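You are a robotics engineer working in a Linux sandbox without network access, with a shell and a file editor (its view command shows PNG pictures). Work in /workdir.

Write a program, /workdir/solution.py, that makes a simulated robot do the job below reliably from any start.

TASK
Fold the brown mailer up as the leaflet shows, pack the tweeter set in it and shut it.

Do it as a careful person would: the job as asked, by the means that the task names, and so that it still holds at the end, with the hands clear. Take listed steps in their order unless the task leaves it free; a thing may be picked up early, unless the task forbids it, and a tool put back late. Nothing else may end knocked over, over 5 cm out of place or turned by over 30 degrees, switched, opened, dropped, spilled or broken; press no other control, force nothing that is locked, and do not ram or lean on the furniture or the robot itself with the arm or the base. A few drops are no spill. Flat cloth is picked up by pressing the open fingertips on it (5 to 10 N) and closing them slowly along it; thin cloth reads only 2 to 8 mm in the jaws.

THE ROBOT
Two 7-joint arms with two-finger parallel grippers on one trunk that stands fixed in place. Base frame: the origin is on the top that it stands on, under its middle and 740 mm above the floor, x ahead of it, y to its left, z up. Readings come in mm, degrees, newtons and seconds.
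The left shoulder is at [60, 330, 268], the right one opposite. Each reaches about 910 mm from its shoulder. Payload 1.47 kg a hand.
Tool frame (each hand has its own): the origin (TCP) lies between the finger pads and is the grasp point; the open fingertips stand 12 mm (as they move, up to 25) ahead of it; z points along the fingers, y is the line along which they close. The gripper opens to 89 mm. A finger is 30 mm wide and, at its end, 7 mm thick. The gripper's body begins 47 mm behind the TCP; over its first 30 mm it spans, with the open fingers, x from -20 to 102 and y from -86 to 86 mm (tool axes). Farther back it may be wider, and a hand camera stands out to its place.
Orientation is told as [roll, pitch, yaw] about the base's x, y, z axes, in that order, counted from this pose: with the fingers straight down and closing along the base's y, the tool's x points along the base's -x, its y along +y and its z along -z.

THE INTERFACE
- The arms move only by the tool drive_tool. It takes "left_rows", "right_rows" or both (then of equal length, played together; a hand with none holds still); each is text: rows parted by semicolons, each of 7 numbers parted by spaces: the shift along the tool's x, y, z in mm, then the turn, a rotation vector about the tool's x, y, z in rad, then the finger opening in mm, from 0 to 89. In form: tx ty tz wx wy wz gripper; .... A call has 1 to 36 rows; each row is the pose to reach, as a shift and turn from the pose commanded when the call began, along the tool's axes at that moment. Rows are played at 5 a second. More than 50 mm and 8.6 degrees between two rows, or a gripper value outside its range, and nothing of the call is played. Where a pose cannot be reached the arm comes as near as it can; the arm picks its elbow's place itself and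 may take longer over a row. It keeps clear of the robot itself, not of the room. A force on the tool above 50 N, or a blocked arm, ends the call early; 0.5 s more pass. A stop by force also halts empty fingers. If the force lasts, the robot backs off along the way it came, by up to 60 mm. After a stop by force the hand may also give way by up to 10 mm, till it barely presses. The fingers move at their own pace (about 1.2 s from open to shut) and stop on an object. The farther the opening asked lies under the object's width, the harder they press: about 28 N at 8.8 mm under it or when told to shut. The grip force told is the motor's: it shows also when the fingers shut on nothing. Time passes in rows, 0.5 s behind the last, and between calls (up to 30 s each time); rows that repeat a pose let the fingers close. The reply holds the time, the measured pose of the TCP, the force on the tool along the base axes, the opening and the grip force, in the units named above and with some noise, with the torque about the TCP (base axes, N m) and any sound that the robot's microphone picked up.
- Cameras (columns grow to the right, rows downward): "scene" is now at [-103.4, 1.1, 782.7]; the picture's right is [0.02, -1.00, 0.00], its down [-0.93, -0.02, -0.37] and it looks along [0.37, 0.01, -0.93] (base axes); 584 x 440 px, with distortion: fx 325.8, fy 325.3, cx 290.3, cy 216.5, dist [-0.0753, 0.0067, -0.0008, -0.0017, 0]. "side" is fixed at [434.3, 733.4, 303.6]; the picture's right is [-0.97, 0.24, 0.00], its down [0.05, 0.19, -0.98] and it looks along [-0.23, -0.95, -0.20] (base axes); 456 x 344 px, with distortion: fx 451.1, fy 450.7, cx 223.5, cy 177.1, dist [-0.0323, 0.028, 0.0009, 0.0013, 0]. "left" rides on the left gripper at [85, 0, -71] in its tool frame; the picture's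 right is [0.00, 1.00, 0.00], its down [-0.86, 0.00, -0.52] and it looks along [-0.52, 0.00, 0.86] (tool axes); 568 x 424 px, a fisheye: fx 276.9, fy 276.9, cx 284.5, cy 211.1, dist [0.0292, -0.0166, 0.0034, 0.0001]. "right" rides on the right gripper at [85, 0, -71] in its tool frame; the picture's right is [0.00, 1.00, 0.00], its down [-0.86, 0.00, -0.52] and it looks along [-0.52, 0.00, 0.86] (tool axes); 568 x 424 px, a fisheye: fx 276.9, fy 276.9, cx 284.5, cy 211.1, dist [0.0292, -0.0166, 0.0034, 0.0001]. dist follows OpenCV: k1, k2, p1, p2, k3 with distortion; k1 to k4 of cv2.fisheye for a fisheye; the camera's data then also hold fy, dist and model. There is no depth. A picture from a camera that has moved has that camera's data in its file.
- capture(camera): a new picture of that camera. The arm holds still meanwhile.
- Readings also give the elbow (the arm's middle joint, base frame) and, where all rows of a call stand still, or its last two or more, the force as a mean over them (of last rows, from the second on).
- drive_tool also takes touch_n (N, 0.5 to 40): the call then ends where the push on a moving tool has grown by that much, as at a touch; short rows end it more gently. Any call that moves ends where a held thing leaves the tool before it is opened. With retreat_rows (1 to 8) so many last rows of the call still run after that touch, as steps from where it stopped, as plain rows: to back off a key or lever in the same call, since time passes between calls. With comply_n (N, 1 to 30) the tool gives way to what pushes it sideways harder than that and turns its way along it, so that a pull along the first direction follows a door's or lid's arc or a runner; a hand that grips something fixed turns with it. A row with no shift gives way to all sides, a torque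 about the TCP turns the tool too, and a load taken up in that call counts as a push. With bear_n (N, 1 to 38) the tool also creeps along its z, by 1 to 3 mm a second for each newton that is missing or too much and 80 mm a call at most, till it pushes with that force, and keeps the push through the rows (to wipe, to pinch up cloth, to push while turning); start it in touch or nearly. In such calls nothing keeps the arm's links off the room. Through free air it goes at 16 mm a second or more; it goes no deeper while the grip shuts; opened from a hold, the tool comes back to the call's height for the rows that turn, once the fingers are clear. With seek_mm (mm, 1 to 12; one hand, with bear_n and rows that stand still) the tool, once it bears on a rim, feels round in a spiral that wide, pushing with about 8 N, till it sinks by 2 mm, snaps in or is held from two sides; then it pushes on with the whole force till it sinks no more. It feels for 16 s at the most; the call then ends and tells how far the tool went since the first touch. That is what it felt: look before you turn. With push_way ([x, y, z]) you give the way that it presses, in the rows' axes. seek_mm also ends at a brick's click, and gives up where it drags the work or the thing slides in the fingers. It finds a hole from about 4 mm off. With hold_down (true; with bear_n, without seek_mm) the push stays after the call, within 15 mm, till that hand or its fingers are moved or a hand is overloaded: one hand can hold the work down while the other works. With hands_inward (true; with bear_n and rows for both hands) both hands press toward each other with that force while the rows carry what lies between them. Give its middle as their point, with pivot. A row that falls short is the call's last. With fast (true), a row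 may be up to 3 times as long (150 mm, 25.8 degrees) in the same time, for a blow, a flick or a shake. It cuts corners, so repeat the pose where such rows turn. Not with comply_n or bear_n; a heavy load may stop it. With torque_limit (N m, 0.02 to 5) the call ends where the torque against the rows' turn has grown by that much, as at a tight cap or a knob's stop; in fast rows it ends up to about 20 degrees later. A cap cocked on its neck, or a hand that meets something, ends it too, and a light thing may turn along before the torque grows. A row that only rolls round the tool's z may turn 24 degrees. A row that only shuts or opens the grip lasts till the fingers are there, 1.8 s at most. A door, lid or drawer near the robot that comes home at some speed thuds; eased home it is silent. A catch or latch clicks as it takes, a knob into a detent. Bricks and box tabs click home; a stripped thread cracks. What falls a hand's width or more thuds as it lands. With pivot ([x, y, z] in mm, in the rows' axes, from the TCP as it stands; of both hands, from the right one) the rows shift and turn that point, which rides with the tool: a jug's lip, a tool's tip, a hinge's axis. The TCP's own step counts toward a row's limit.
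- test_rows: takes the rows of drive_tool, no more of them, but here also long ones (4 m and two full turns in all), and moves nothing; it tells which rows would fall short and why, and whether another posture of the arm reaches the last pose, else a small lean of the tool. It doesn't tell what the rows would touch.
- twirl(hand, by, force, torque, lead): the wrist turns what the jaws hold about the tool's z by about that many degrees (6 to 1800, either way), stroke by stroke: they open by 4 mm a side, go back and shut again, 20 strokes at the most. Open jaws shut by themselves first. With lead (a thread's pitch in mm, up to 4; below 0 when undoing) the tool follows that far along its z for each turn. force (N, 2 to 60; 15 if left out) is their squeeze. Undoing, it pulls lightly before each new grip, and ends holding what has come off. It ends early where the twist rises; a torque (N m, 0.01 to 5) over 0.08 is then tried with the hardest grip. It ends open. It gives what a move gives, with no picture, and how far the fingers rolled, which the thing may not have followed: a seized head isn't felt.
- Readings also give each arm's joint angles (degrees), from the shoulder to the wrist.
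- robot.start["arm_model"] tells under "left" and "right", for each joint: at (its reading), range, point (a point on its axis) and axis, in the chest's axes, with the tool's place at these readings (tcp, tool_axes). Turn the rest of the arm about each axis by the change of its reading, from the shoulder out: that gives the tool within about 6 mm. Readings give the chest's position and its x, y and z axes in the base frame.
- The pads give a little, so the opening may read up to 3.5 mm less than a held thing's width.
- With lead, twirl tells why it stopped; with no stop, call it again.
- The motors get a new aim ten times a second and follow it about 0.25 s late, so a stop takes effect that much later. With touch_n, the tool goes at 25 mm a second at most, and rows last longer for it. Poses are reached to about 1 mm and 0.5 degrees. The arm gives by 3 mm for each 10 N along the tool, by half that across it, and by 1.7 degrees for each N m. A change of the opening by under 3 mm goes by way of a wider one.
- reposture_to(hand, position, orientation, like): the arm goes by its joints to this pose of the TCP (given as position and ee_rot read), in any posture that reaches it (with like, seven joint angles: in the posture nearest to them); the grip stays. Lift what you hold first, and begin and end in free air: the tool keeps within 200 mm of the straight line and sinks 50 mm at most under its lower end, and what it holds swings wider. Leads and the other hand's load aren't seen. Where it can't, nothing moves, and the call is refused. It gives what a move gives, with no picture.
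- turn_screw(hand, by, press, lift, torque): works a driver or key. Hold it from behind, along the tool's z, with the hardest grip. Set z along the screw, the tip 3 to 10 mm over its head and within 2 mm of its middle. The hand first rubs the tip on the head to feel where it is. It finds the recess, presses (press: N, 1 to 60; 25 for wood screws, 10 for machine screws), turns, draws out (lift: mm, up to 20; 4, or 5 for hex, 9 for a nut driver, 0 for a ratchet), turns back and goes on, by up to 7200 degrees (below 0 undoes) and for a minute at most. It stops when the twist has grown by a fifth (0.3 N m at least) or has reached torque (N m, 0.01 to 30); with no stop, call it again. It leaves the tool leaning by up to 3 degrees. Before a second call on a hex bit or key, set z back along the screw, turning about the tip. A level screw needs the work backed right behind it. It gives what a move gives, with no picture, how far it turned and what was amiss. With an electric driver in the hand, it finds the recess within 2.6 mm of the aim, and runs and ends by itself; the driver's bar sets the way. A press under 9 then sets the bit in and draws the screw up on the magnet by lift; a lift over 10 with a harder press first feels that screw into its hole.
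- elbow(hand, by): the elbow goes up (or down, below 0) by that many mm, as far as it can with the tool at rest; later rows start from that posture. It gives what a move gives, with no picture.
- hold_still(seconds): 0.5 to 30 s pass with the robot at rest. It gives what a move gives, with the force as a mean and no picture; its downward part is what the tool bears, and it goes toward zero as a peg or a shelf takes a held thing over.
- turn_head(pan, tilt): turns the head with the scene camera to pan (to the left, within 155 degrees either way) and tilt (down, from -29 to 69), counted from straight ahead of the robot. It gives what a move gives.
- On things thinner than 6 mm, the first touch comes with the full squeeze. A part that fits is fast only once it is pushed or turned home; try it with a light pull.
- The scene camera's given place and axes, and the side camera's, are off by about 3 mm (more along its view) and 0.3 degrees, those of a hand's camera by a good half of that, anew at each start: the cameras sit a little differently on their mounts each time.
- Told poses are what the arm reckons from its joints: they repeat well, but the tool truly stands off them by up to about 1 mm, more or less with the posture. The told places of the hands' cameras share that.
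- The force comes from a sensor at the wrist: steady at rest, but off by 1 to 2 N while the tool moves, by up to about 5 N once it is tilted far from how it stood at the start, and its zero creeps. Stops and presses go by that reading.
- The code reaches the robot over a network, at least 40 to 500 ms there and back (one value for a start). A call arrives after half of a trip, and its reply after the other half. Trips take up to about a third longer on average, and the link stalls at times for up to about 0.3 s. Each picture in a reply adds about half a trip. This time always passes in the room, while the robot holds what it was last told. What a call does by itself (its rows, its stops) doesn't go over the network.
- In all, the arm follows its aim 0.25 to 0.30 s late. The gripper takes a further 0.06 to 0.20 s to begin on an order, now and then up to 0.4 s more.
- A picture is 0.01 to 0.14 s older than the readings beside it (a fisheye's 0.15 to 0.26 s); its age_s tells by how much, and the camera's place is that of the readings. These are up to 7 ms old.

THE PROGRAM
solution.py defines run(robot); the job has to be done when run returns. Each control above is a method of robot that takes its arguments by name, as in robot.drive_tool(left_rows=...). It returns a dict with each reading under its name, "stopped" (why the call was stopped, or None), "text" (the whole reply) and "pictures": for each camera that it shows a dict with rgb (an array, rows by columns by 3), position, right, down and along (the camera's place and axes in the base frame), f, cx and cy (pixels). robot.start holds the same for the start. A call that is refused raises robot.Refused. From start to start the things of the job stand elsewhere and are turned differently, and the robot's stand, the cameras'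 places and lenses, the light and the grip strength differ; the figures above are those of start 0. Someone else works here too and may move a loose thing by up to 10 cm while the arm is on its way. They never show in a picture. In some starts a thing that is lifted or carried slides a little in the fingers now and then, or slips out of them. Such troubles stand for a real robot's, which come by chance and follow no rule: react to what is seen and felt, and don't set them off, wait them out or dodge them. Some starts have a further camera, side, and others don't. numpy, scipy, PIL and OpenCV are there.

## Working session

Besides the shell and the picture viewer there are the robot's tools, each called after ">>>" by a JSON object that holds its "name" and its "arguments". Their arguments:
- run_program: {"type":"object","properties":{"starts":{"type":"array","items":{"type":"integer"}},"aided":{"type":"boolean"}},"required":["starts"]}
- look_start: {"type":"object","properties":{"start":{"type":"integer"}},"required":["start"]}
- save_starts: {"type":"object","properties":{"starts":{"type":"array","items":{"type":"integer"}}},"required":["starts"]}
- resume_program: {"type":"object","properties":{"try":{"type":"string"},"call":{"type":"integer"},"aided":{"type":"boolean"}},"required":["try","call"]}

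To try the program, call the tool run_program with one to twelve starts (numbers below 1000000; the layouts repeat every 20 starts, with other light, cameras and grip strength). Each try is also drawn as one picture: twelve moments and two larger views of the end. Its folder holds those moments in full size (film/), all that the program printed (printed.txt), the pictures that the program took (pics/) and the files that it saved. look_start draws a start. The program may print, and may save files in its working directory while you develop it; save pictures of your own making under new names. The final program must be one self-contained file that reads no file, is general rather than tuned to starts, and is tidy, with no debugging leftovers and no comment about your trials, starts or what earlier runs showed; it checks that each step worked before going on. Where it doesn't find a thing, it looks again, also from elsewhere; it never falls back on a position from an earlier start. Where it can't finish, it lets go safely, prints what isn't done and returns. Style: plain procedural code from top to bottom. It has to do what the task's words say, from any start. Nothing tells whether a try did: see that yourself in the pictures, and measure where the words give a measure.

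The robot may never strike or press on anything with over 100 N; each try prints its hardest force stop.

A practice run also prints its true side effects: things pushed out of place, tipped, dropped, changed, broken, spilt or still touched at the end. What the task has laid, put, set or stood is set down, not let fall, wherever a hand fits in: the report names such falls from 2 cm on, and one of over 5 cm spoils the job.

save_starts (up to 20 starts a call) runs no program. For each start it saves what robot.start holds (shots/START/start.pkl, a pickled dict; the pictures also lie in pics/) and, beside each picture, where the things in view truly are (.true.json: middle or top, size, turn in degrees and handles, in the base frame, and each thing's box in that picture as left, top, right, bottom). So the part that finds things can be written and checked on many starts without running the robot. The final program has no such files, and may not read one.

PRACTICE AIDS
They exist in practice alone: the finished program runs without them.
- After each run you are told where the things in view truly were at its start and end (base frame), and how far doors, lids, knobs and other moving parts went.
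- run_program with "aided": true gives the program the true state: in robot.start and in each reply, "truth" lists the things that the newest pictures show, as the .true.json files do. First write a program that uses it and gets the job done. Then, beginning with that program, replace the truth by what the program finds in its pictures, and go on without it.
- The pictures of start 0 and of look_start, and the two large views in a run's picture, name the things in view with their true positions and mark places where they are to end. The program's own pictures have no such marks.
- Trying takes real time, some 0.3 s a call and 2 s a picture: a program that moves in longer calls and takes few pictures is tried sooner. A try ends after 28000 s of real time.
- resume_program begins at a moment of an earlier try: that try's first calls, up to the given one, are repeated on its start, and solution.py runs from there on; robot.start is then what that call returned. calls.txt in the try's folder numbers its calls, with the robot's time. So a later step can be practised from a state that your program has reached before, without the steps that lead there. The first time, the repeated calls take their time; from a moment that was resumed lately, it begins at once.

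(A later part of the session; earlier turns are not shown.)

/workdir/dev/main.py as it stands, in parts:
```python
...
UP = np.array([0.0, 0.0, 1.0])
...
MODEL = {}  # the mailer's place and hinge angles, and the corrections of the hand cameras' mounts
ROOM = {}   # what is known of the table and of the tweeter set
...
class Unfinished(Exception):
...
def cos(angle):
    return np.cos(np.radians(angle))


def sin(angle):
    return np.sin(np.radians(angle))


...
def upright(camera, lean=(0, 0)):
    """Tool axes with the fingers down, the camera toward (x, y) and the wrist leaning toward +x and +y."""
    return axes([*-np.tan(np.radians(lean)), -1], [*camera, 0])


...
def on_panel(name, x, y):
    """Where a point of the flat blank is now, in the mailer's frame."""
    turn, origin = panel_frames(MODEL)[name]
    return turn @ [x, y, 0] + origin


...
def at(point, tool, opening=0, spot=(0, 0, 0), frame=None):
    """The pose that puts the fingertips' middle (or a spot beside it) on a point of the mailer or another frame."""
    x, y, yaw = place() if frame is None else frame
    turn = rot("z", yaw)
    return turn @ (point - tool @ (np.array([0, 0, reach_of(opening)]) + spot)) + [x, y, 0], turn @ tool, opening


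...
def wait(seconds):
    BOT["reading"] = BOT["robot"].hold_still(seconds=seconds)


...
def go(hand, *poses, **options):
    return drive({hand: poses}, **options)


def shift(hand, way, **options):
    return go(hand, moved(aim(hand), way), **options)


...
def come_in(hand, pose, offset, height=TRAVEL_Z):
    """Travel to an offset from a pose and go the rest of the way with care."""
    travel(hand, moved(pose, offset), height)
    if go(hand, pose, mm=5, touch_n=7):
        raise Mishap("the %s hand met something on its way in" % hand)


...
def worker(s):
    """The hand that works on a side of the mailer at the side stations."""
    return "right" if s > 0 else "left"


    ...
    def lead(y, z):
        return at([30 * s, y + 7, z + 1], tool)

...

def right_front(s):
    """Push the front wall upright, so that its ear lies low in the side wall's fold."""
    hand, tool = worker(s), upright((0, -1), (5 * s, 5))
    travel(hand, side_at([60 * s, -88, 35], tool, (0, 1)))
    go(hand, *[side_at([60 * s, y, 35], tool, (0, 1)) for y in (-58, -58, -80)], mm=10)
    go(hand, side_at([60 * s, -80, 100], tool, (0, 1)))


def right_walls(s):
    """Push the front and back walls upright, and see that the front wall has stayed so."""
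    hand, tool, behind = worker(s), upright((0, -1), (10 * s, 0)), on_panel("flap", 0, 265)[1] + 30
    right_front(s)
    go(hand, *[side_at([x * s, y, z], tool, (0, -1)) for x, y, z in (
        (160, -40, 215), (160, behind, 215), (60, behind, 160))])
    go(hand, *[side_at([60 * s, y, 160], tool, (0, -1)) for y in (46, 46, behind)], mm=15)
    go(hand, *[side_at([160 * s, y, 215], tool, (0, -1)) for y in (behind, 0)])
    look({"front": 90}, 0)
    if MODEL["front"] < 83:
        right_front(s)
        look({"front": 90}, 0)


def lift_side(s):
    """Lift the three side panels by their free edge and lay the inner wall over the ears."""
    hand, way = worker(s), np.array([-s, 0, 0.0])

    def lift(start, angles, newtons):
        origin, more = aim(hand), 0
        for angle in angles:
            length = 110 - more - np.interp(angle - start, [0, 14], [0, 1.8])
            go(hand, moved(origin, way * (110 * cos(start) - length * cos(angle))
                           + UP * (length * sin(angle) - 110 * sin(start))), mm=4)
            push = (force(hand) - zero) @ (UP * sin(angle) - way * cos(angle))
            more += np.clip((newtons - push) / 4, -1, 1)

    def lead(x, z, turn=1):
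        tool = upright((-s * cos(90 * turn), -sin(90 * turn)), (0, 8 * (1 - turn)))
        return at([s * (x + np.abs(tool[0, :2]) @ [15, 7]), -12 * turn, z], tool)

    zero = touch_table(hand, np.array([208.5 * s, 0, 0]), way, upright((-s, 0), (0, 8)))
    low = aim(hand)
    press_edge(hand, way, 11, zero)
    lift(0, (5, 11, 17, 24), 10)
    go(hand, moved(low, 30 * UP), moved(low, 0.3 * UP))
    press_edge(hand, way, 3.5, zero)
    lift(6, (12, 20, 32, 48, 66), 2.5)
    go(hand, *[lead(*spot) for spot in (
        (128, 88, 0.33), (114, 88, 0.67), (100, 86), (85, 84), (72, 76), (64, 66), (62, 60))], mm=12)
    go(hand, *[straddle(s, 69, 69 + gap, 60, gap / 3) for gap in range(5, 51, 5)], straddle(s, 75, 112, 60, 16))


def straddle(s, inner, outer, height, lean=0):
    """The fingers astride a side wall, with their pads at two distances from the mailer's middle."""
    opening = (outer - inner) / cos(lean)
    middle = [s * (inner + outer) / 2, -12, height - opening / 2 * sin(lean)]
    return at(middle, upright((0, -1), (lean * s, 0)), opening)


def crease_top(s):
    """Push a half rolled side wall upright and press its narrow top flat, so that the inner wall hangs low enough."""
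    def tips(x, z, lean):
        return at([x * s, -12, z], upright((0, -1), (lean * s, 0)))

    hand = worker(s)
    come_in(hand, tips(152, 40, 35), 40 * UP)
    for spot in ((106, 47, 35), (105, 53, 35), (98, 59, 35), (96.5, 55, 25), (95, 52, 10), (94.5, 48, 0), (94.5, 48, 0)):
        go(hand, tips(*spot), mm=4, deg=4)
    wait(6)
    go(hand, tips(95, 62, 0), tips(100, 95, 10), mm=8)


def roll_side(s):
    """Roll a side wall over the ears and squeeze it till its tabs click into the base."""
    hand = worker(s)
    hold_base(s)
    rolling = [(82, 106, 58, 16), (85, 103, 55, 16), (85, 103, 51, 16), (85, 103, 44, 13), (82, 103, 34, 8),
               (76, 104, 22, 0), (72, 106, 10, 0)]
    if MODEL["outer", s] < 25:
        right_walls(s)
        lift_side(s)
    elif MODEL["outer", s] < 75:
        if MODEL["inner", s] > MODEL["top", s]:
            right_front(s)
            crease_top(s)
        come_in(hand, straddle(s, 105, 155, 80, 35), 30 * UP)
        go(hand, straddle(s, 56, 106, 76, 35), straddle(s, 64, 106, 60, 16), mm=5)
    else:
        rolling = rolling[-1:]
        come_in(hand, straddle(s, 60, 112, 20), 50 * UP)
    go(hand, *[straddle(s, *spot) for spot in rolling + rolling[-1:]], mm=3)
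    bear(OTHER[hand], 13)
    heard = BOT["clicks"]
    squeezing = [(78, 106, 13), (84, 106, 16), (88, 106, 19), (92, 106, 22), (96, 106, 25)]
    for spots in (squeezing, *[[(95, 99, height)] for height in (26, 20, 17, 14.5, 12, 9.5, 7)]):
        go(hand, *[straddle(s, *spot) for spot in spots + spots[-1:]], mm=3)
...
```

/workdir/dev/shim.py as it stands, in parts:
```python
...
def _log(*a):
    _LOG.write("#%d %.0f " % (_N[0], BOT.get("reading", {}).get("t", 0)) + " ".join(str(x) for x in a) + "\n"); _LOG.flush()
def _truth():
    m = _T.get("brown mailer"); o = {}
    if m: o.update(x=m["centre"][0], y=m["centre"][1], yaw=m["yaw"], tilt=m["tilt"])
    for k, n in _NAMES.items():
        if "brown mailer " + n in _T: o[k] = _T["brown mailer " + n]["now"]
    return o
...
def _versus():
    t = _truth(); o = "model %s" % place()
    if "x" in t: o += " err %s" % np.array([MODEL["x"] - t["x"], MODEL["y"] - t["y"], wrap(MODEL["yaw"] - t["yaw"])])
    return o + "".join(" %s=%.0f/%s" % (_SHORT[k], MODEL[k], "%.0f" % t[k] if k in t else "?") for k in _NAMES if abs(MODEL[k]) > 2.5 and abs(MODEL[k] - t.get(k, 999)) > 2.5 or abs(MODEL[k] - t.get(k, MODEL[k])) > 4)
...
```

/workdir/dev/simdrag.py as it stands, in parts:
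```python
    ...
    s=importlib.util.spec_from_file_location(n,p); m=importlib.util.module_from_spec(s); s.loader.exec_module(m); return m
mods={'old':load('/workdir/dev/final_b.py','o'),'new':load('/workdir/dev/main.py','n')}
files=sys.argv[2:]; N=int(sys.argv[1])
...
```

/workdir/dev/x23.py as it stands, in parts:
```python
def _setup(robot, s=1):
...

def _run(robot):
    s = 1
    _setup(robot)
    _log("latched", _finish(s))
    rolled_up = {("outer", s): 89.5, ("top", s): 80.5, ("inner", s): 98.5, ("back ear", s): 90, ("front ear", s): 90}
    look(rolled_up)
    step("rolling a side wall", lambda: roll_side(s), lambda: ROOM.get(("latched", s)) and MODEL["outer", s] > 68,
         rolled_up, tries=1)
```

```bash
cd /workdir; cp dev/final_c.py solution.py; cut -c1-260 runs/077_start406/log.txt | head -12; sed -n '12,80p' runs/077_start406/trace.txt | cut -c1-190
```

```text
#0 970 truth {'x': 267.0, 'y': 50.0, 'yaw': -91.0, 'tilt': 0, 'front': 77.2, 'back': 83.6, ('front ear', 1): 90.1, ('back ear', 1): 88.4, ('outer', 1): 83.9, ('top', 1): 75.3, ('inner', 1): 11.1, ('wing', 1): -0.7, ('front ear', -1): 87.4, ('back ear', -1): 90
#0 970 inferred [263.5  48.4   1.4] -88.5 width 39.1 38.49107912687928
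#14 996 latched False
#20 1008 fitRR q [0.89] 0.6s model [266.5  51.8 -91.1] err [ 0.5  1.8 -0.1] rfe=91/88 ro=47/51 rt=60/57 ri=2/13
#20 1008 == STEP 1 rolling a side wall
#40 1055 fitRR q [0.87] 0.1s model [266.2  52.4 -91. ] err [ 1.2  1.4 -0. ] rfe=91/88 ro=47/51 rt=59/48 ri=2/13
#67 1115 fitRR q [0.84] 0.6s model [270.  -43.7 -90.7] err [ 1.   1.3 -0.7] rfe=90/70 ro=18/53 rt=51/8 ri=32/70 lfe=87/70 lbe=90/73
#67 1115 Traceback (most recent call last):
  File "solution.py", line 1713, in run
    try: _run(_Proxy(robot)); _log("end")
         ~~~~^^^^^^^^^^^^^^^
  File "solution.py", line 1759, in _run
#12 993.8 _finish<<module> R[92.3 -10.5 17.8] F[1.3 -1. 4.4] g34 | M=266,50,-91 BW=83 rfe=89 rbe=89 ro=86 rt=86 ri=18
#13 995.2 _finish<<module> R[94.9 -10.1 50.4] F[2.1 0.7 10.7] g39 q[25 -9 32 154 8 33 -132] STOP stopped in row 3 (right hand): the held thing left the tool; the commanded pose is now the me
#14 996.2 _finish<<module> R[99. -14.6 60.9] F[1.5 -0. 0.8] g32 | ro=75 rt=57
#15 998.9 fly<travel R[169.9 -23.4 243.7] F[1. -0.1 0.2] g88 | ro=51
#16 capture<look |
#17 1001.9 fly<travel R[338.3 27.7 268.2] F[1.3 0.1 -0.1] g89 |
#18 1006.9 reposture<travel R[339.1 27.4 267.9] F[1.4 -0.1 -0.2] g89 q[-28 -55 25 146 20 86 76] |
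#19 1008.5 fly<travel R[338.8 28.1 268.1] F[1. -0. 0.2] g89 |
#20 capture<look |
#20 == STEP 1 rolling a side wall
#21 1011.9 release<withdraw L[-59.3 -14.1 15.8] F[1.1 0.4 -1. ] g32 | M=265,51,-91
#22 1013.3 release<withdraw L[-64. -14.6 41. ] F[1. 0.5 -1.2] g32 |
#23 1015.5 release<withdraw L[-65.6 -11.1 245.8] F[1. 0.3 -1.6] g32 |
#24 1018.1 fly<travel L[-239. 29.6 267.4] F[1.2 0.3 -1.7] g88 | rt=48
#25 1021.5 fly<travel L[-58. -12.3 59.1] F[1.3 0.6 -1.5] g32 |
#26 1024.3 come_in<hold_down L[-58.4 -10.6 14.2] F[0.9 0.4 -1.3] g32 q[1 -16 53 167 54 24 93] |
#27 1026.3 hold_down<hold_base L[-58.1 -10.3 5.8] F[1. 0.5 -1.3] g32 TOUCH | M=265,51,-90
#28 1028.7 bear<hold_down L[-57.8 -9.7 5.3] F[-0.5 -3. 9.2] g32 | M=265,51,-91
#29 1030.5 bear<hold_down L[-57.8 -9.6 5.1] F[-0.5 -1.9 19.3] g33 |
#30 1032.3 bear<hold_down L[-57.8 -9.6 5. ] F[-0.6 -2.5 28.1] g34 |
#31 1034.1 bear<hold_down L[-57.9 -10.1 4.8] F[-0.1 -1.6 27.4] g34 |
#32 1035.9 bear<hold_down L[-57.9 -10.3 4.7] F[-0.8 -0.8 29.9] g34 |
#33 1037.7 bear<hold_down L[-57.9 -10.3 4.8] F[1.2 -0.3 28.4] g34 |
#34 1043.0 reposture<travel R[341.2 39.9 268.2] F[1.6 0. 0. ] g89 q[-8 -50 12 147 9 82 -142] |
#35 1045.6 fly<travel R[172. -18.2 248.8] F[1.1 -0.3 0.2] g89 |
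#36 capture<look |
#37 1048.6 fly<travel R[341.6 40. 267.4] F[1.1 -0.2 0.3] g89 |
#38 1053.8 reposture<travel R[340.7 39.4 268.3] F[1.1 0. 0.1] g89 q[-29 -55 25 146 21 86 76] |
#39 1055.4 fly<travel R[341.7 39.9 267.2] F[1.6 -0.1 0.2] g89 |
#40 capture<look |
#41 1061.4 reposture<travel R[341.9 39.8 267.9] F[1.1 -0.2 0. ] g89 q[-11 -50 14 147 11 83 -153] |
#42 1066.5 fly<travel R[131. -13. 91.6] F[1.1 0.1 0.7] g61 ELBOW-596 |
#43 1067.8 lift_elbow<fly R[130.9 -12.9 91.9] F[1. 0. 0.6] g61 ELBOW-562 |
#44 1069.2 lift_elbow<fly R[130.8 -12.6 92.1] F[1.2 -0.2 0.8] g61 ELBOW-532 |
#45 1070.8 lift_elbow<fly R[131. -12.7 92. ] F[1.1 0. 0.8] g61 ELBOW-503 |
#46 1072.4 lift_elbow<fly R[130.8 -12.7 92.1] F[1.1 -0.2 0.5] g61 |
#47 1074.4 come_in<roll_side R[130.4 -12.1 61.8] F[0.8 0. 0.8] g61 q[89 -35 -55 179 24 1 -169] | ro=46
#48 1078.3 roll_side<<module> R[86.2 -12.4 54.1] F[3.2 1. 0.5] g58 | M=265,51,-91 tilt1 ro=72 rt=45 ri=29 lo=2
#49 1084.1 roll_side<<module> R[88. -11.4 16.5] F[3.9 -1.2 10.1] g55 | M=265,51,-91 ro=76 rt=0 ri=117
#50 1086.5 bear<roll_side L[-57.7 -12.8 4.8] F[3.5 0.4 11.7] g31 | rfe=87
#51 1089.5 roll_side<<module> R[94.6 -10.9 29.2] F[-10.2 0.2 0.1] g54 | M=266,48,-91 tilt3 rbe=85 ro=67 rt=13 ri=105 lo=3
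#52 1090.9 roll_side<<module> R[94.4 -11.1 29.3] F[-2.8 0.9 0.3] g54 | M=265,48,-91 tilt3
#53 1092.3 roll_side<<module> R[94.1 -11.3 23.6] F[-2.6 1.1 0.5] g54 | M=265,48,-91 tilt2 FW=84 rfe=89 rbe=89 ro=70 rt=11 ri=108
#54 1093.7 roll_side<<module> R[93.9 -11.1 20.6] F[-3. -0.3 0.3] g54 | M=266,48,-91 tilt1 BW=85 lo=1
#55 1094.9 roll_side<<module> R[94.1 -11.1 18.1] F[-3. 0.1 0.3] g54 | M=266,48,-91 rfe=91 rbe=91
#56 1096.1 roll_side<<module> R[92.7 -10.8 17.1] F[-3.1 -0.9 3.1] g54 | rfe=93 rbe=93 ro=73 rt=5 ri=114
#57 1097.3 roll_side<<module> R[92. -11. 16.3] F[-3.6 -1.7 5. ] g55 | rt=1 ri=117
#58 1098.5 roll_side<<module> R[93.8 -10.6 14.1] F[0.6 -1.3 9.2] g56 | FW=86 rfe=90 rbe=90
#59 1100.0 roll_side<<module> R[93.4 -10.5 14.4] F[0.8 -0.2 0.8] g56 | M=266,48,-90 rt=-0 ri=119
#60 1101.9 roll_side<<module> R[95.7 -11.5 67.1] F[-4.2 1.3 -5.2] g54 | M=265,47,-91 tilt15 BW=86 rfe=84 rbe=84 ro=53 rt=8 ri=112 lo=15
#61 1103.8 fly<travel R[96.3 -10. 229.1] F[1.7 1.5 3.1] g60 q[78 -27 -19 138 -9 68 -114] STOP stopped in row 6 (left hand): the held thing left the tool; the commanded pose is now the measu 
#62 1105.4 fly<travel R[173.2 -19.7 247.2] F[1.3 -0.1 0.2] g88 | M=269,-45,-90 lo=0
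#63 capture<look |
#64 1108.5 fly<travel R[341.6 39.8 268. ] F[1.7 -0.3 0.2] g88 ELBOW-511 |
#65 1113.0 reposture<travel R[341.6 39.9 268.1] F[1.3 0.1 0.2] g88 q[-28 -55 25 146 20 86 76] |
#66 1114.6 fly<travel R[341.9 39.5 267. ] F[1.2 -0.2 0.2] g88 |
#67 capture<look |
```

```bash
cd /workdir && python3 - <<'EOF'
import sys,re
sys.path.insert(0,'/workdir/dev'); from ed import *
s=open('dev/p4.py').read()
a=s.index('def crease_top'); b=s.index('def roll_side'); s=s[:a]+s[b:]
open('dev/p4.py','w').write(s)
sub('p4','''        if MODEL["inner", s] > MODEL["top", s]:
            right_front(s)
            crease_top(s)
        come_in(hand, straddle(s, 105, 155, 80, 35), 30 * UP)
        go(hand, straddle(s, 56, 106, 76, 35), straddle(s, 64, 106, 60, 16), mm=5)
''','''        right_front(s)
        if on_panel(("inner", s), 208.5 * s, 0)[2] > 78:
            come_in(hand, lead_pose(s, 165, 78, 0.33), 45 * UP)
            lay_over(s)
        else:
            come_in(hand, straddle(s, 105, 155, 80, 35), 30 * UP)
            go(hand, straddle(s, 56, 106, 76, 35), straddle(s, 64, 106, 60, 16), mm=5)
''')
sub('p4','''    def lead(x, z, turn=1):
        tool = upright((-s * cos(90 * turn), -sin(90 * turn)), (0, 8 * (1 - turn)))
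        return at([s * (x + np.abs(tool[0, :2]) @ [15, 7]), -12 * turn, z], tool)

''','')
sub('p4','''"""Lift the three side panels by their free edge and lay the inner wall over the ears."""''','''"""Lift the three side panels by their free edge."""''')
sub('p4','''    go(hand, *[lead(*spot) for spot in (
        (128, 88, 0.33), (114, 88, 0.67), (100, 86), (85, 84), (72, 76), (64, 66), (62, 60))], mm=12)
    go(hand, *[straddle(s, 69, 69 + gap, 60, gap / 3) for gap in range(5, 51, 5)], straddle(s, 75, 112, 60, 16))
''','''

def lead_pose(s, x, z, turn=1):
    """The shut fingers behind a raised side panel, turned by a share of the way to lie flat against it."""
    tool = upright((-s * cos(90 * turn), -sin(90 * turn)), (0, 8 * (1 - turn)))
    return at([s * (x + np.abs(tool[0, :2]) @ [15, 7]), -12 * turn, z], tool)


def lay_over(s):
    """Lay the raised inner wall over the ears, and open the fingers astride the fold."""
    go(worker(s), *[lead_pose(s, *spot) for spot in (
        (128, 88, 0.33), (114, 88, 0.67), (100, 86), (85, 84), (72, 76), (64, 66), (62, 60))], mm=12)
    go(worker(s), *[straddle(s, 69, 69 + gap, 60, gap / 3) for gap in range(5, 51, 5)], straddle(s, 75, 112, 60, 16))
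''')
sub('p4','''        lift_side(s)
''','''        lift_side(s)
        lay_over(s)
''')
sub('p4','if MODEL["front"] < 83:','if MODEL["front"] < 87:')
s=open('dev/x23.py').read()
i=s.index('def _run')
s=s[:i]+'''def _run(robot):
    s = 1
    _setup(robot)
    shift("right", (25, 0, 70), mm=10)
    wait(2)
    MODEL.update({k: v for k, v in _truth().items() if k != "tilt"})
    _log(_versus(), on_panel(("inner", s), 208.5 * s, 0))
    roll_side(s)
    _log("latched", ROOM["latched", s])
'''
open('dev/x23.py','w').write(s)
EOF
dev/mk dev/x23.py; diff dev/final_c.py dev/main.py
```

```text
1266a1267,1274
> def right_front(s):
>     """Push the front wall upright, so that its ear lies low in the side wall's fold."""
>     hand, tool = worker(s), upright((0, -1), (5 * s, 5))
>     travel(hand, side_at([60 * s, -88, 35], tool, (0, 1)))
>     go(hand, *[side_at([60 * s, y, 35], tool, (0, 1)) for y in (-58, -58, -80)], mm=10)
>     go(hand, side_at([60 * s, -80, 100], tool, (0, 1)))
> 
> 
1268,1273c1276,1279
<     """Push the front and back walls upright, so that their ears lie in the side wall's fold."""
<     hand, front, back = worker(s), upright((0, -1), (5 * s, 5)), upright((0, -1), (10 * s, 0))
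<     travel(hand, side_at([60 * s, -88, 35], front, (0, 1)))
<     go(hand, *[side_at([60 * s, y, z], front, (0, 1)) for y, z in ((-58, 35), (-58, 35), (-80, 35))], mm=10)
<     behind = on_panel("flap", 0, 265)[1] + 30
<     go(hand, side_at([60 * s, -80, 100], front, (0, 1)), *[side_at([x * s, y, z], back, (0, -1)) for x, y, z in (
---
>     """Push the front and back walls upright, and see that the front wall has stayed so."""
>     hand, tool, behind = worker(s), upright((0, -1), (10 * s, 0)), on_panel("flap", 0, 265)[1] + 30
>     right_front(s)
>     go(hand, *[side_at([x * s, y, z], tool, (0, -1)) for x, y, z in (
1275,1276c1281,1286
<     go(hand, *[side_at([60 * s, y, 160], back, (0, -1)) for y in (46, 46, behind)], mm=15)
<     go(hand, *[side_at([160 * s, y, 215], back, (0, -1)) for y in (behind, 0)])
---
>     go(hand, *[side_at([60 * s, y, 160], tool, (0, -1)) for y in (46, 46, behind)], mm=15)
>     go(hand, *[side_at([160 * s, y, 215], tool, (0, -1)) for y in (behind, 0)])
>     look({"front": 90}, 0)
>     if MODEL["front"] < 87:
>         right_front(s)
>         look({"front": 90}, 0)
1280c1290
<     """Lift the three side panels by their free edge and lay the inner wall over the ears."""
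---
>     """Lift the three side panels by their free edge."""
1292,1295d1301
<     def lead(x, z, turn=1):
<         tool = upright((-s * cos(90 * turn), -sin(90 * turn)), (0, 8 * (1 - turn)))
<         return at([s * (x + np.abs(tool[0, :2]) @ [15, 7]), -12 * turn, z], tool)
< 
1303c1309,1319
<     go(hand, *[lead(*spot) for spot in (
---
> 
> 
> def lead_pose(s, x, z, turn=1):
>     """The shut fingers behind a raised side panel, turned by a share of the way to lie flat against it."""
>     tool = upright((-s * cos(90 * turn), -sin(90 * turn)), (0, 8 * (1 - turn)))
>     return at([s * (x + np.abs(tool[0, :2]) @ [15, 7]), -12 * turn, z], tool)
> 
> 
> def lay_over(s):
>     """Lay the raised inner wall over the ears, and open the fingers astride the fold."""
>     go(worker(s), *[lead_pose(s, *spot) for spot in (
1305c1321
<     go(hand, *[straddle(s, 69, 69 + gap, 60, gap / 3) for gap in range(5, 51, 5)], straddle(s, 75, 112, 60, 16))
---
>     go(worker(s), *[straddle(s, 69, 69 + gap, 60, gap / 3) for gap in range(5, 51, 5)], straddle(s, 75, 112, 60, 16))
1323d1338
<         look()
1324a1340
>         lay_over(s)
1326,1327c1342,1348
<         come_in(hand, straddle(s, 105, 155, 80, 35), 30 * UP)
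<         go(hand, straddle(s, 56, 106, 76, 35), straddle(s, 64, 106, 60, 16), mm=5)
---
>         right_front(s)
>         if on_panel(("inner", s), 208.5 * s, 0)[2] > 78:
>             come_in(hand, lead_pose(s, 165, 78, 0.33), 45 * UP)
>             lay_over(s)
>         else:
>             come_in(hand, straddle(s, 105, 155, 80, 35), 30 * UP)
>             go(hand, straddle(s, 56, 106, 76, 35), straddle(s, 64, 106, 60, 16), mm=5)
```

>>> {"name": "resume_program", "arguments": {"try": "075_start406", "call": 420, "aided": true}}

```text
start 406: the program ran to its end; ended at 1002 s after 16 calls; force stops 0; side effects: pk mailer is still touched; pk mailer front is still touched; picture: runs/078_start406/film.png
truly, at the start (base frame, mm): brown mailer middle [216.0, -187.0, 2.0], turned 79.0 degrees; tweeter set middle [219.0, 189.0, 19.0], turned -170.0 degrees; brown mailer inside top [212.0, -187.0, 3.0], turned 79.0 degrees; brown mailer right front ear middle [320.0, -86.0, 2.0], turned to -0.0 degrees (shut 90.0, open 0.0); brown mailer left front ear middle [273.0, -321.0, 2.0], turned to -0.0 degrees (shut 90.0, open 0.0); brown mailer right inner wall middle [253.0, -7.0, 2.0], turned to 0.0 degrees (shut 90.0, open 0.0); brown mailer right wall top middle [247.0, -35.0, 2.0], turned to 0.0 degrees (shut 90.0, open 0.0); brown mailer right outer wall middle [241.0, -65.0, 2.0], turned to -0.0 degrees (shut 90.0, open 0.0); brown mailer left inner wall middle [180.0, -368.0, 2.0], turned to 0.0 degrees (shut 90.0, open 0.0); brown mailer left wall top middle [186.0, -339.0, 2.0], turned to 0.0 degrees (shut 90.0, open 0.0); brown mailer front wall middle [298.0, -204.0, 2.0], turned to 0.0 degrees (shut 90.0, open 0.0); brown mailer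 left outer wall middle [192.0, -310.0, 2.0], turned to -0.0 degrees (shut 90.0, open 0.0); brown mailer right back ear middle [160.0, -54.0, 2.0], turned to 0.0 degrees (shut 90.0, open 0.0); brown mailer left back ear middle [113.0, -289.0, 2.0], turned to 0.0 degrees (shut 90.0, open 0.0)
truly, at the end (base frame, mm): brown mailer middle [266.0, 50.0, 2.0], turned -91.0 degrees; tweeter set middle [237.0, 344.0, 19.0], turned 180.0 degrees; brown mailer inside top [270.0, 50.0, 3.0], turned -91.0 degrees; brown mailer left front ear middle [235.0, 146.0, 27.0], turned to 87.4 degrees (shut 90.0, open 0.0); brown mailer left back ear middle [302.0, 144.0, 29.0], turned to 90.2 degrees (shut 90.0, open 0.0); brown mailer right inner wall middle [263.0, -103.0, 64.0], turned to -0.1 degrees (shut 90.0, open 0.0); brown mailer right front ear middle [232.0, -46.0, 27.0], turned to 87.5 degrees (shut 90.0, open 0.0); brown mailer left outer wall middle [268.0, 175.0, 2.0], turned to 0.2 degrees (shut 90.0, open 0.0); brown mailer right wall top middle [264.0, -92.0, 36.0], turned to 32.7 degrees (shut 90.0, open 0.0); brown mailer right back ear middle [299.0, -46.0, 29.0], turned to 88.2 degrees (shut 90.0, open 0.0); brown mailer right outer wall middle [264.0, -70.0, 17.0], turned to 36.5 degrees (shut 90.0, open 0.0); brown mailer front wall middle [209.0, 50.0, 28.0], turned to 88.9 degrees (shut 90.0, open 0.0); brown mailer right lid wing middle [332.0, -58.0, 110.0], turned to -0.7 degrees (shut 90.0, open 0.0); brown mailer back wall middle [325.0, 49.0, 28.0], turned to 83.7 degrees (shut 90.0, open 0.0); brown mailer left wall top middle [268.0, 205.0, 2.0], turned to -0.3 degrees (shut 90.0, open 0.0); brown mailer left lid wing middle [335.0, 155.0, 110.0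], turned to 0.6 degrees (shut 90.0, open 0.0)
truly, parts that move: brown mailer right front ear turns from 90 (shut) to 0 (open) degrees: -0 at the start, -0 to 90.1 on the way, 87.5 at the end; brown mailer left front ear turns from 90 (shut) to 0 (open) degrees: -0 at the start, -0 to 87.4 on the way, 87.4 at the end; brown mailer right inner wall turns from 90 (shut) to 0 (open) degrees: 0 at the start, -0.1 to 11.1 on the way, -0.1 at the end; brown mailer right wall top turns from 90 (shut) to 0 (open) degrees: 0 at the start, 0 to 75.3 on the way, 32.7 at the end; brown mailer right outer wall turns from 90 (shut) to 0 (open) degrees: -0 at the start, -0 to 83.9 on the way, 36.5 at the end; brown mailer left inner wall turns from 90 (shut) to 0 (open) degrees: 0 at the start, 0 to 0.2 on the way, 0.2 at the end; brown mailer left wall top turns from 90 (shut) to 0 (open) degrees: 0 at the start, -0.3 to 0 on the way, -0.3 at the end; brown mailer front wall turns from 90 (shut) to 0 (open) degrees: 0 at the start, 0 to 92.4 on the way, 88.9 at the end
```

```bash
cd /workdir; cp dev/main.py solution.py; cut -c1-200 runs/078_start406/log.txt | tail -4; cut -c1-190 runs/078_start406/trace.txt; awk 'length>120' solution.py | wc -l; python3 -m pyflakes solution.py 2>&1 | head
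```

```text
#0 970 inferred [263.5  48.4   1.4] -88.5 width 39.1 38.49107912687928
#2 975 model [267.  50. -91.] err [0. 0. 0.] [ 72.4   0.  101.9]
#16 1002 latched False
#16 1002 end
#1 972.5 <module><_run_code R[119.3 -11.9 125.1] F[1.2 0.5 0. ] g39 | M=267,50,-91 TW=237,344,19,180 tilt0 FW=77 BW=84 rfe=88 rbe=88 ro=84 rt=39 lfe=87 lbe=90
#2 975.3 <module><_run_code L[-59.7 0.1 3. ] F[-0.9 1.5 27.8] g34 R[119.2 -12. 124.8] F[1. 0.3 0.1] g39 |
#3 978.7 fly<travel R[87.2 -11.7 69.2] F[1.1 0. 0.1] g52 | ro=49
#4 981.5 come_in<roll_side R[85.7 -12.4 20.3] F[1.2 0.4 0.2] g52 q[15 0 42 153 0 27 -122] | ro=36 rt=36
#5 983.1 roll_side<<module> R[88.6 -12.2 9.9] F[0.2 1.2 1.2] g34 | ro=28
#6 985.4 bear<roll_side L[-58. -8.1 4.1] F[2.5 2.7 12.5] g34 |
#7 989.1 roll_side<<module> R[100.9 -12.5 24.7] F[1.2 0.3 -0.2] g9 | rfe=85 ro=38 rt=33
#8 991.0 roll_side<<module> R[96.3 -12.5 25.8] F[-0.6 -0.2 -0.5] g3 | rfe=88
#9 992.4 roll_side<<module> R[95.7 -10.8 20.5] F[0.6 2.5 2.7] g3 | M=266,50,-91 FW=84
#10 993.6 roll_side<<module> R[95.7 -10.5 18.4] F[-0.4 3.3 2.6] g3 | FW=86
#11 994.8 roll_side<<module> R[95.5 -10. 15.9] F[0.5 3.2 3.2] g3 | FW=89
#12 996.0 roll_side<<module> R[95.4 -10.1 14.3] F[0.1 2.7 4.4] g3 | FW=91
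#13 997.2 roll_side<<module> R[96. -13. 9.5] F[-1.2 -0.7 0.7] g4 |
#14 998.4 roll_side<<module> R[95.4 -12.8 8.1] F[-0.1 -1.2 5.7] g3 | FW=92
#15 1000.4 roll_side<<module> R[95.2 -12.7 8.3] F[-0.3 0.3 1.3] g30 | FW=89 ro=22
#16 1001.8 roll_side<<module> R[96.6 -12.5 67.3] F[1. 0.3 0. ] g30 | ro=36
0
python3.13: No module named pyflakes
```

```bash
cd /workdir && python3 - <<'EOF'
import sys,re
sys.path.insert(0,'/workdir/dev'); from ed import *
sub('p4','''        if on_panel(("inner", s), 208.5 * s, 0)[2] > 78:
            come_in(hand, lead_pose(s, 165, 78, 0.33), 45 * UP)
''','''        if MODEL["outer", s] + MODEL["top", s] + MODEL["inner", s] < 140:
            x, _, z = on_panel(("inner", s), 208.5 * s, 0)
            come_in(hand, lead_pose(s, max(x * s, 125) + 20, min(z - 12, 80), 0.33), 45 * UP)
''')
s=open('dev/x23.py').read()
s=s.replace('''    _log(_versus()''','''    MODEL.update({("outer", s): 42, ("top", s): 36, ("inner", s): 0})
    _log(_versus()''')
open('dev/x23.py','w').write(s)
EOF
dev/mk dev/x23.py
```

```text
(no output)
```

>>> {"name": "resume_program", "arguments": {"try": "075_start406", "call": 420, "aided": true}}

```text
start 406: the program ran to its end; ended at 1017 s after 17 calls; force stops 0; side effects: pk mailer is still touched; picture: runs/079_start406/film.png
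truly, at the start (base frame, mm): brown mailer middle [216.0, -187.0, 2.0], turned 79.0 degrees; tweeter set middle [219.0, 189.0, 19.0], turned -170.0 degrees; brown mailer inside top [212.0, -187.0, 3.0], turned 79.0 degrees; brown mailer right front ear middle [320.0, -86.0, 2.0], turned to -0.0 degrees (shut 90.0, open 0.0); brown mailer left front ear middle [273.0, -321.0, 2.0], turned to -0.0 degrees (shut 90.0, open 0.0); brown mailer right inner wall middle [253.0, -7.0, 2.0], turned to 0.0 degrees (shut 90.0, open 0.0); brown mailer right wall top middle [247.0, -35.0, 2.0], turned to 0.0 degrees (shut 90.0, open 0.0); brown mailer right outer wall middle [241.0, -65.0, 2.0], turned to -0.0 degrees (shut 90.0, open 0.0); brown mailer left inner wall middle [180.0, -368.0, 2.0], turned to 0.0 degrees (shut 90.0, open 0.0); brown mailer left wall top middle [186.0, -339.0, 2.0], turned to 0.0 degrees (shut 90.0, open 0.0); brown mailer front wall middle [298.0, -204.0, 2.0], turned to 0.0 degrees (shut 90.0, open 0.0); brown mailer left outer wall middle [192.0, -310.0, 2.0], turned to -0.0 degrees (shut 90.0, open 0.0); brown mailer right back ear middle [160.0, -54.0, 2.0], turned to 0.0 degrees (shut 90.0, open 0.0); brown mailer left back ear middle [113.0, -289.0, 2.0], turned to 0.0 degrees (shut 90.0, open 0.0)
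truly, at the end (base frame, mm): brown mailer middle [266.0, 48.0, 2.0], turned -90.0 degrees; tweeter set middle [237.0, 344.0, 19.0], turned 180.0 degrees; brown mailer inside top [270.0, 48.0, 3.0], turned -90.0 degrees; brown mailer left front ear middle [233.0, 144.0, 28.0], turned to 87.3 degrees (shut 90.0, open 0.0); brown mailer right wall top middle [266.0, -47.0, 55.0], turned to 80.5 degrees (shut 90.0, open 0.0); brown mailer left back ear middle [300.0, 143.0, 28.0], turned to 90.2 degrees (shut 90.0, open 0.0); brown mailer left outer wall middle [266.0, 173.0, 2.0], turned to 0.9 degrees (shut 90.0, open 0.0); brown mailer right inner wall middle [266.0, -43.0, 30.0], turned to 98.7 degrees (shut 90.0, open 0.0); brown mailer right outer wall middle [266.0, -50.0, 28.0], turned to 89.5 degrees (shut 90.0, open 0.0); brown mailer right front ear middle [233.0, -47.0, 28.0], turned to 89.5 degrees (shut 90.0, open 0.0); brown mailer right lid wing middle [329.0, -58.0, 111.0], turned to -0.7 degrees (shut 90.0, open 0.0); brown mailer front wall middle [208.0, 48.0, 28.0], turned to 87.3 degrees (shut 90.0, open 0.0); brown mailer right back ear middle [299.0, -47.0, 29.0], turned to 89.5 degrees (shut 90.0, open 0.0); brown mailer back wall middle [324.0, 48.0, 28.0], turned to 85.8 degrees (shut 90.0, open 0.0); brown mailer left wall top middle [266.0, 203.0, 2.0], turned to -0.3 degrees (shut 90.0, open 0.0); brown mailer left lid wing middle [330.0, 154.0, 111.0], turned to 0.6 degrees (shut 90.0, open 0.0)
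truly, parts that move: brown mailer right front ear turns from 90 (shut) to 0 (open) degrees: -0 at the start, -0 to 90.1 on the way, 89.5 at the end; brown mailer left front ear turns from 90 (shut) to 0 (open) degrees: -0 at the start, -0 to 87.4 on the way, 87.3 at the end; brown mailer right inner wall turns from 90 (shut) to 0 (open) degrees: 0 at the start, 0 to 108.8 on the way, 98.7 at the end; brown mailer right wall top turns from 90 (shut) to 0 (open) degrees: 0 at the start, 0 to 97.3 on the way, 80.5 at the end; brown mailer right outer wall turns from 90 (shut) to 0 (open) degrees: -0 at the start, -0 to 90.5 on the way, 89.5 at the end; brown mailer left inner wall turns from 90 (shut) to 0 (open) degrees: 0 at the start, 0 to 0.2 on the way, 0.2 at the end; brown mailer left wall top turns from 90 (shut) to 0 (open) degrees: 0 at the start, -0.3 to 0 on the way, -0.3 at the end; brown mailer front wall turns from 90 (shut) to 0 (open) degrees: 0 at the start, 0 to 88 on the way, 87.3 at the end
```

```bash
cd /workdir; cp dev/main.py solution.py; cut -c1-200 runs/079_start406/log.txt | tail -4; cut -c1-190 runs/079_start406/trace.txt; awk 'length>120' solution.py | wc -l
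```

```text
#0 970 inferred [263.5  48.4   1.4] -88.5 width 39.1 38.49107912687928
#2 975 model [267.  50. -91.] err [0. 0. 0.] ro=42/84 rt=36/39 [149.6   0.   92.9]
#17 1016 latched True
#17 1016 end
#1 972.5 <module><_run_code R[119.3 -11.9 125.1] F[1.2 0.5 0. ] g39 | M=267,50,-91 TW=237,344,19,180 tilt0 FW=77 BW=84 rfe=88 rbe=88 ro=84 rt=39 lfe=87 lbe=90
#2 975.3 <module><_run_code L[-59.7 0.1 3. ] F[-0.9 1.5 27.8] g34 R[119.2 -12. 124.8] F[1. 0.3 0.1] g39 |
#3 979.1 fly<travel R[61.8 -103.4 34.9] F[1. 0.1 0. ] g0 | ro=49
#4 981.5 right_front<roll_side R[59.6 -95. 36.4] F[1.2 0. 0. ] g0 | FW=88
#5 982.8 right_front<roll_side R[59.9 -95.4 101.3] F[1.1 0. -0.2] g0 |
#6 987.0 fly<travel R[185.8 -4. 124.8] F[1.3 -0.1 -0.1] g0 |
#7 989.6 come_in<roll_side R[186. -4.2 80.3] F[1.2 0. 0.1] g0 q[5 -28 39 160 27 51 -98] |
#8 994.2 lay_over<roll_side R[68.4 -12.4 60.5] F[1.1 1.4 1.7] g0 | M=267,50,-90 rfe=89 ro=89 rt=77 ri=8
#9 997.8 lay_over<roll_side R[94.2 -12. 55.6] F[1.1 -1. 2.2] g39 | ro=81 rt=83
#10 1003.0 roll_side<<module> R[89. -11.9 10.3] F[0.1 0. 1.4] g34 | BW=86 ro=89 rt=97 ri=59
#11 1005.4 bear<roll_side L[-58. -7.3 3.8] F[1.7 3.5 13.8] g33 |
#12 1008.4 roll_side<<module> R[97.1 -11.8 25.1] F[-7.1 -0. -3. ] g11 | M=266,47,-90 tilt2 rt=70 ri=108 lo=2
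#13 1010.3 roll_side<<module> R[97.4 -12.1 25.7] F[0.7 -0.1 0.1] g10 | M=266,48,-90 rt=71
#14 1011.7 roll_side<<module> R[96.8 -12.2 24.9] F[7.1 -4.6 14.9] g10 | rbe=90 ro=90
#15 1012.9 roll_side<<module> R[96.5 -12.1 23.7] F[9.4 -5.7 21.1] g10 !heard: click, click | rt=80 ri=100
#16 1015.1 roll_side<<module> R[96.6 -12.1 23.8] F[1.5 -0.3 -0.2] g30 |
#17 1016.5 roll_side<<module> R[97.1 -12.1 76.5] F[1.5 -0.1 0. ] g30 |
0
```

```bash
cd /workdir && cat dev/p[0-9].py > dev/main.py && cp dev/main.py dev/final_d.py && cp dev/main.py solution.py && python3 -m py_compile solution.py && grep -c "_truth\|_log(\|open(" solution.py; sed -n '/^def right_front/,/^def lift_side/p;/^def roll_side/,/bear(OTHER/p' solution.py
```

```text
0
def right_front(s):
    """Push the front wall upright, so that its ear lies low in the side wall's fold."""
    hand, tool = worker(s), upright((0, -1), (5 * s, 5))
    travel(hand, side_at([60 * s, -88, 35], tool, (0, 1)))
    go(hand, *[side_at([60 * s, y, 35], tool, (0, 1)) for y in (-58, -58, -80)], mm=10)
    go(hand, side_at([60 * s, -80, 100], tool, (0, 1)))


def right_walls(s):
    """Push the front and back walls upright, and see that the front wall has stayed so."""
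    hand, tool, behind = worker(s), upright((0, -1), (10 * s, 0)), on_panel("flap", 0, 265)[1] + 30
    right_front(s)
    go(hand, *[side_at([x * s, y, z], tool, (0, -1)) for x, y, z in (
        (160, -40, 215), (160, behind, 215), (60, behind, 160))])
    go(hand, *[side_at([60 * s, y, 160], tool, (0, -1)) for y in (46, 46, behind)], mm=15)
    go(hand, *[side_at([160 * s, y, 215], tool, (0, -1)) for y in (behind, 0)])
    look({"front": 90}, 0)
    if MODEL["front"] < 87:
        right_front(s)
        look({"front": 90}, 0)


def lift_side(s):
def roll_side(s):
    """Roll a side wall over the ears and squeeze it till its tabs click into the base."""
    hand = worker(s)
    hold_base(s)
    rolling = [(82, 106, 58, 16), (85, 103, 55, 16), (85, 103, 51, 16), (85, 103, 44, 13), (82, 103, 34, 8),
               (76, 104, 22, 0), (72, 106, 10, 0)]
    if MODEL["outer", s] < 25:
        right_walls(s)
        lift_side(s)
        lay_over(s)
    elif MODEL["outer", s] < 75:
        right_front(s)
        if MODEL["outer", s] + MODEL["top", s] + MODEL["inner", s] < 140:
            x, _, z = on_panel(("inner", s), 208.5 * s, 0)
            come_in(hand, lead_pose(s, max(x * s, 125) + 20, min(z - 12, 80), 0.33), 45 * UP)
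            lay_over(s)
        else:
            come_in(hand, straddle(s, 105, 155, 80, 35), 30 * UP)
            go(hand, straddle(s, 56, 106, 76, 35), straddle(s, 64, 106, 60, 16), mm=5)
    else:
        rolling = rolling[-1:]
        come_in(hand, straddle(s, 60, 112, 20), 50 * UP)
    go(hand, *[straddle(s, *spot) for spot in rolling + rolling[-1:]], mm=3)
    bear(OTHER[hand], 13)
```

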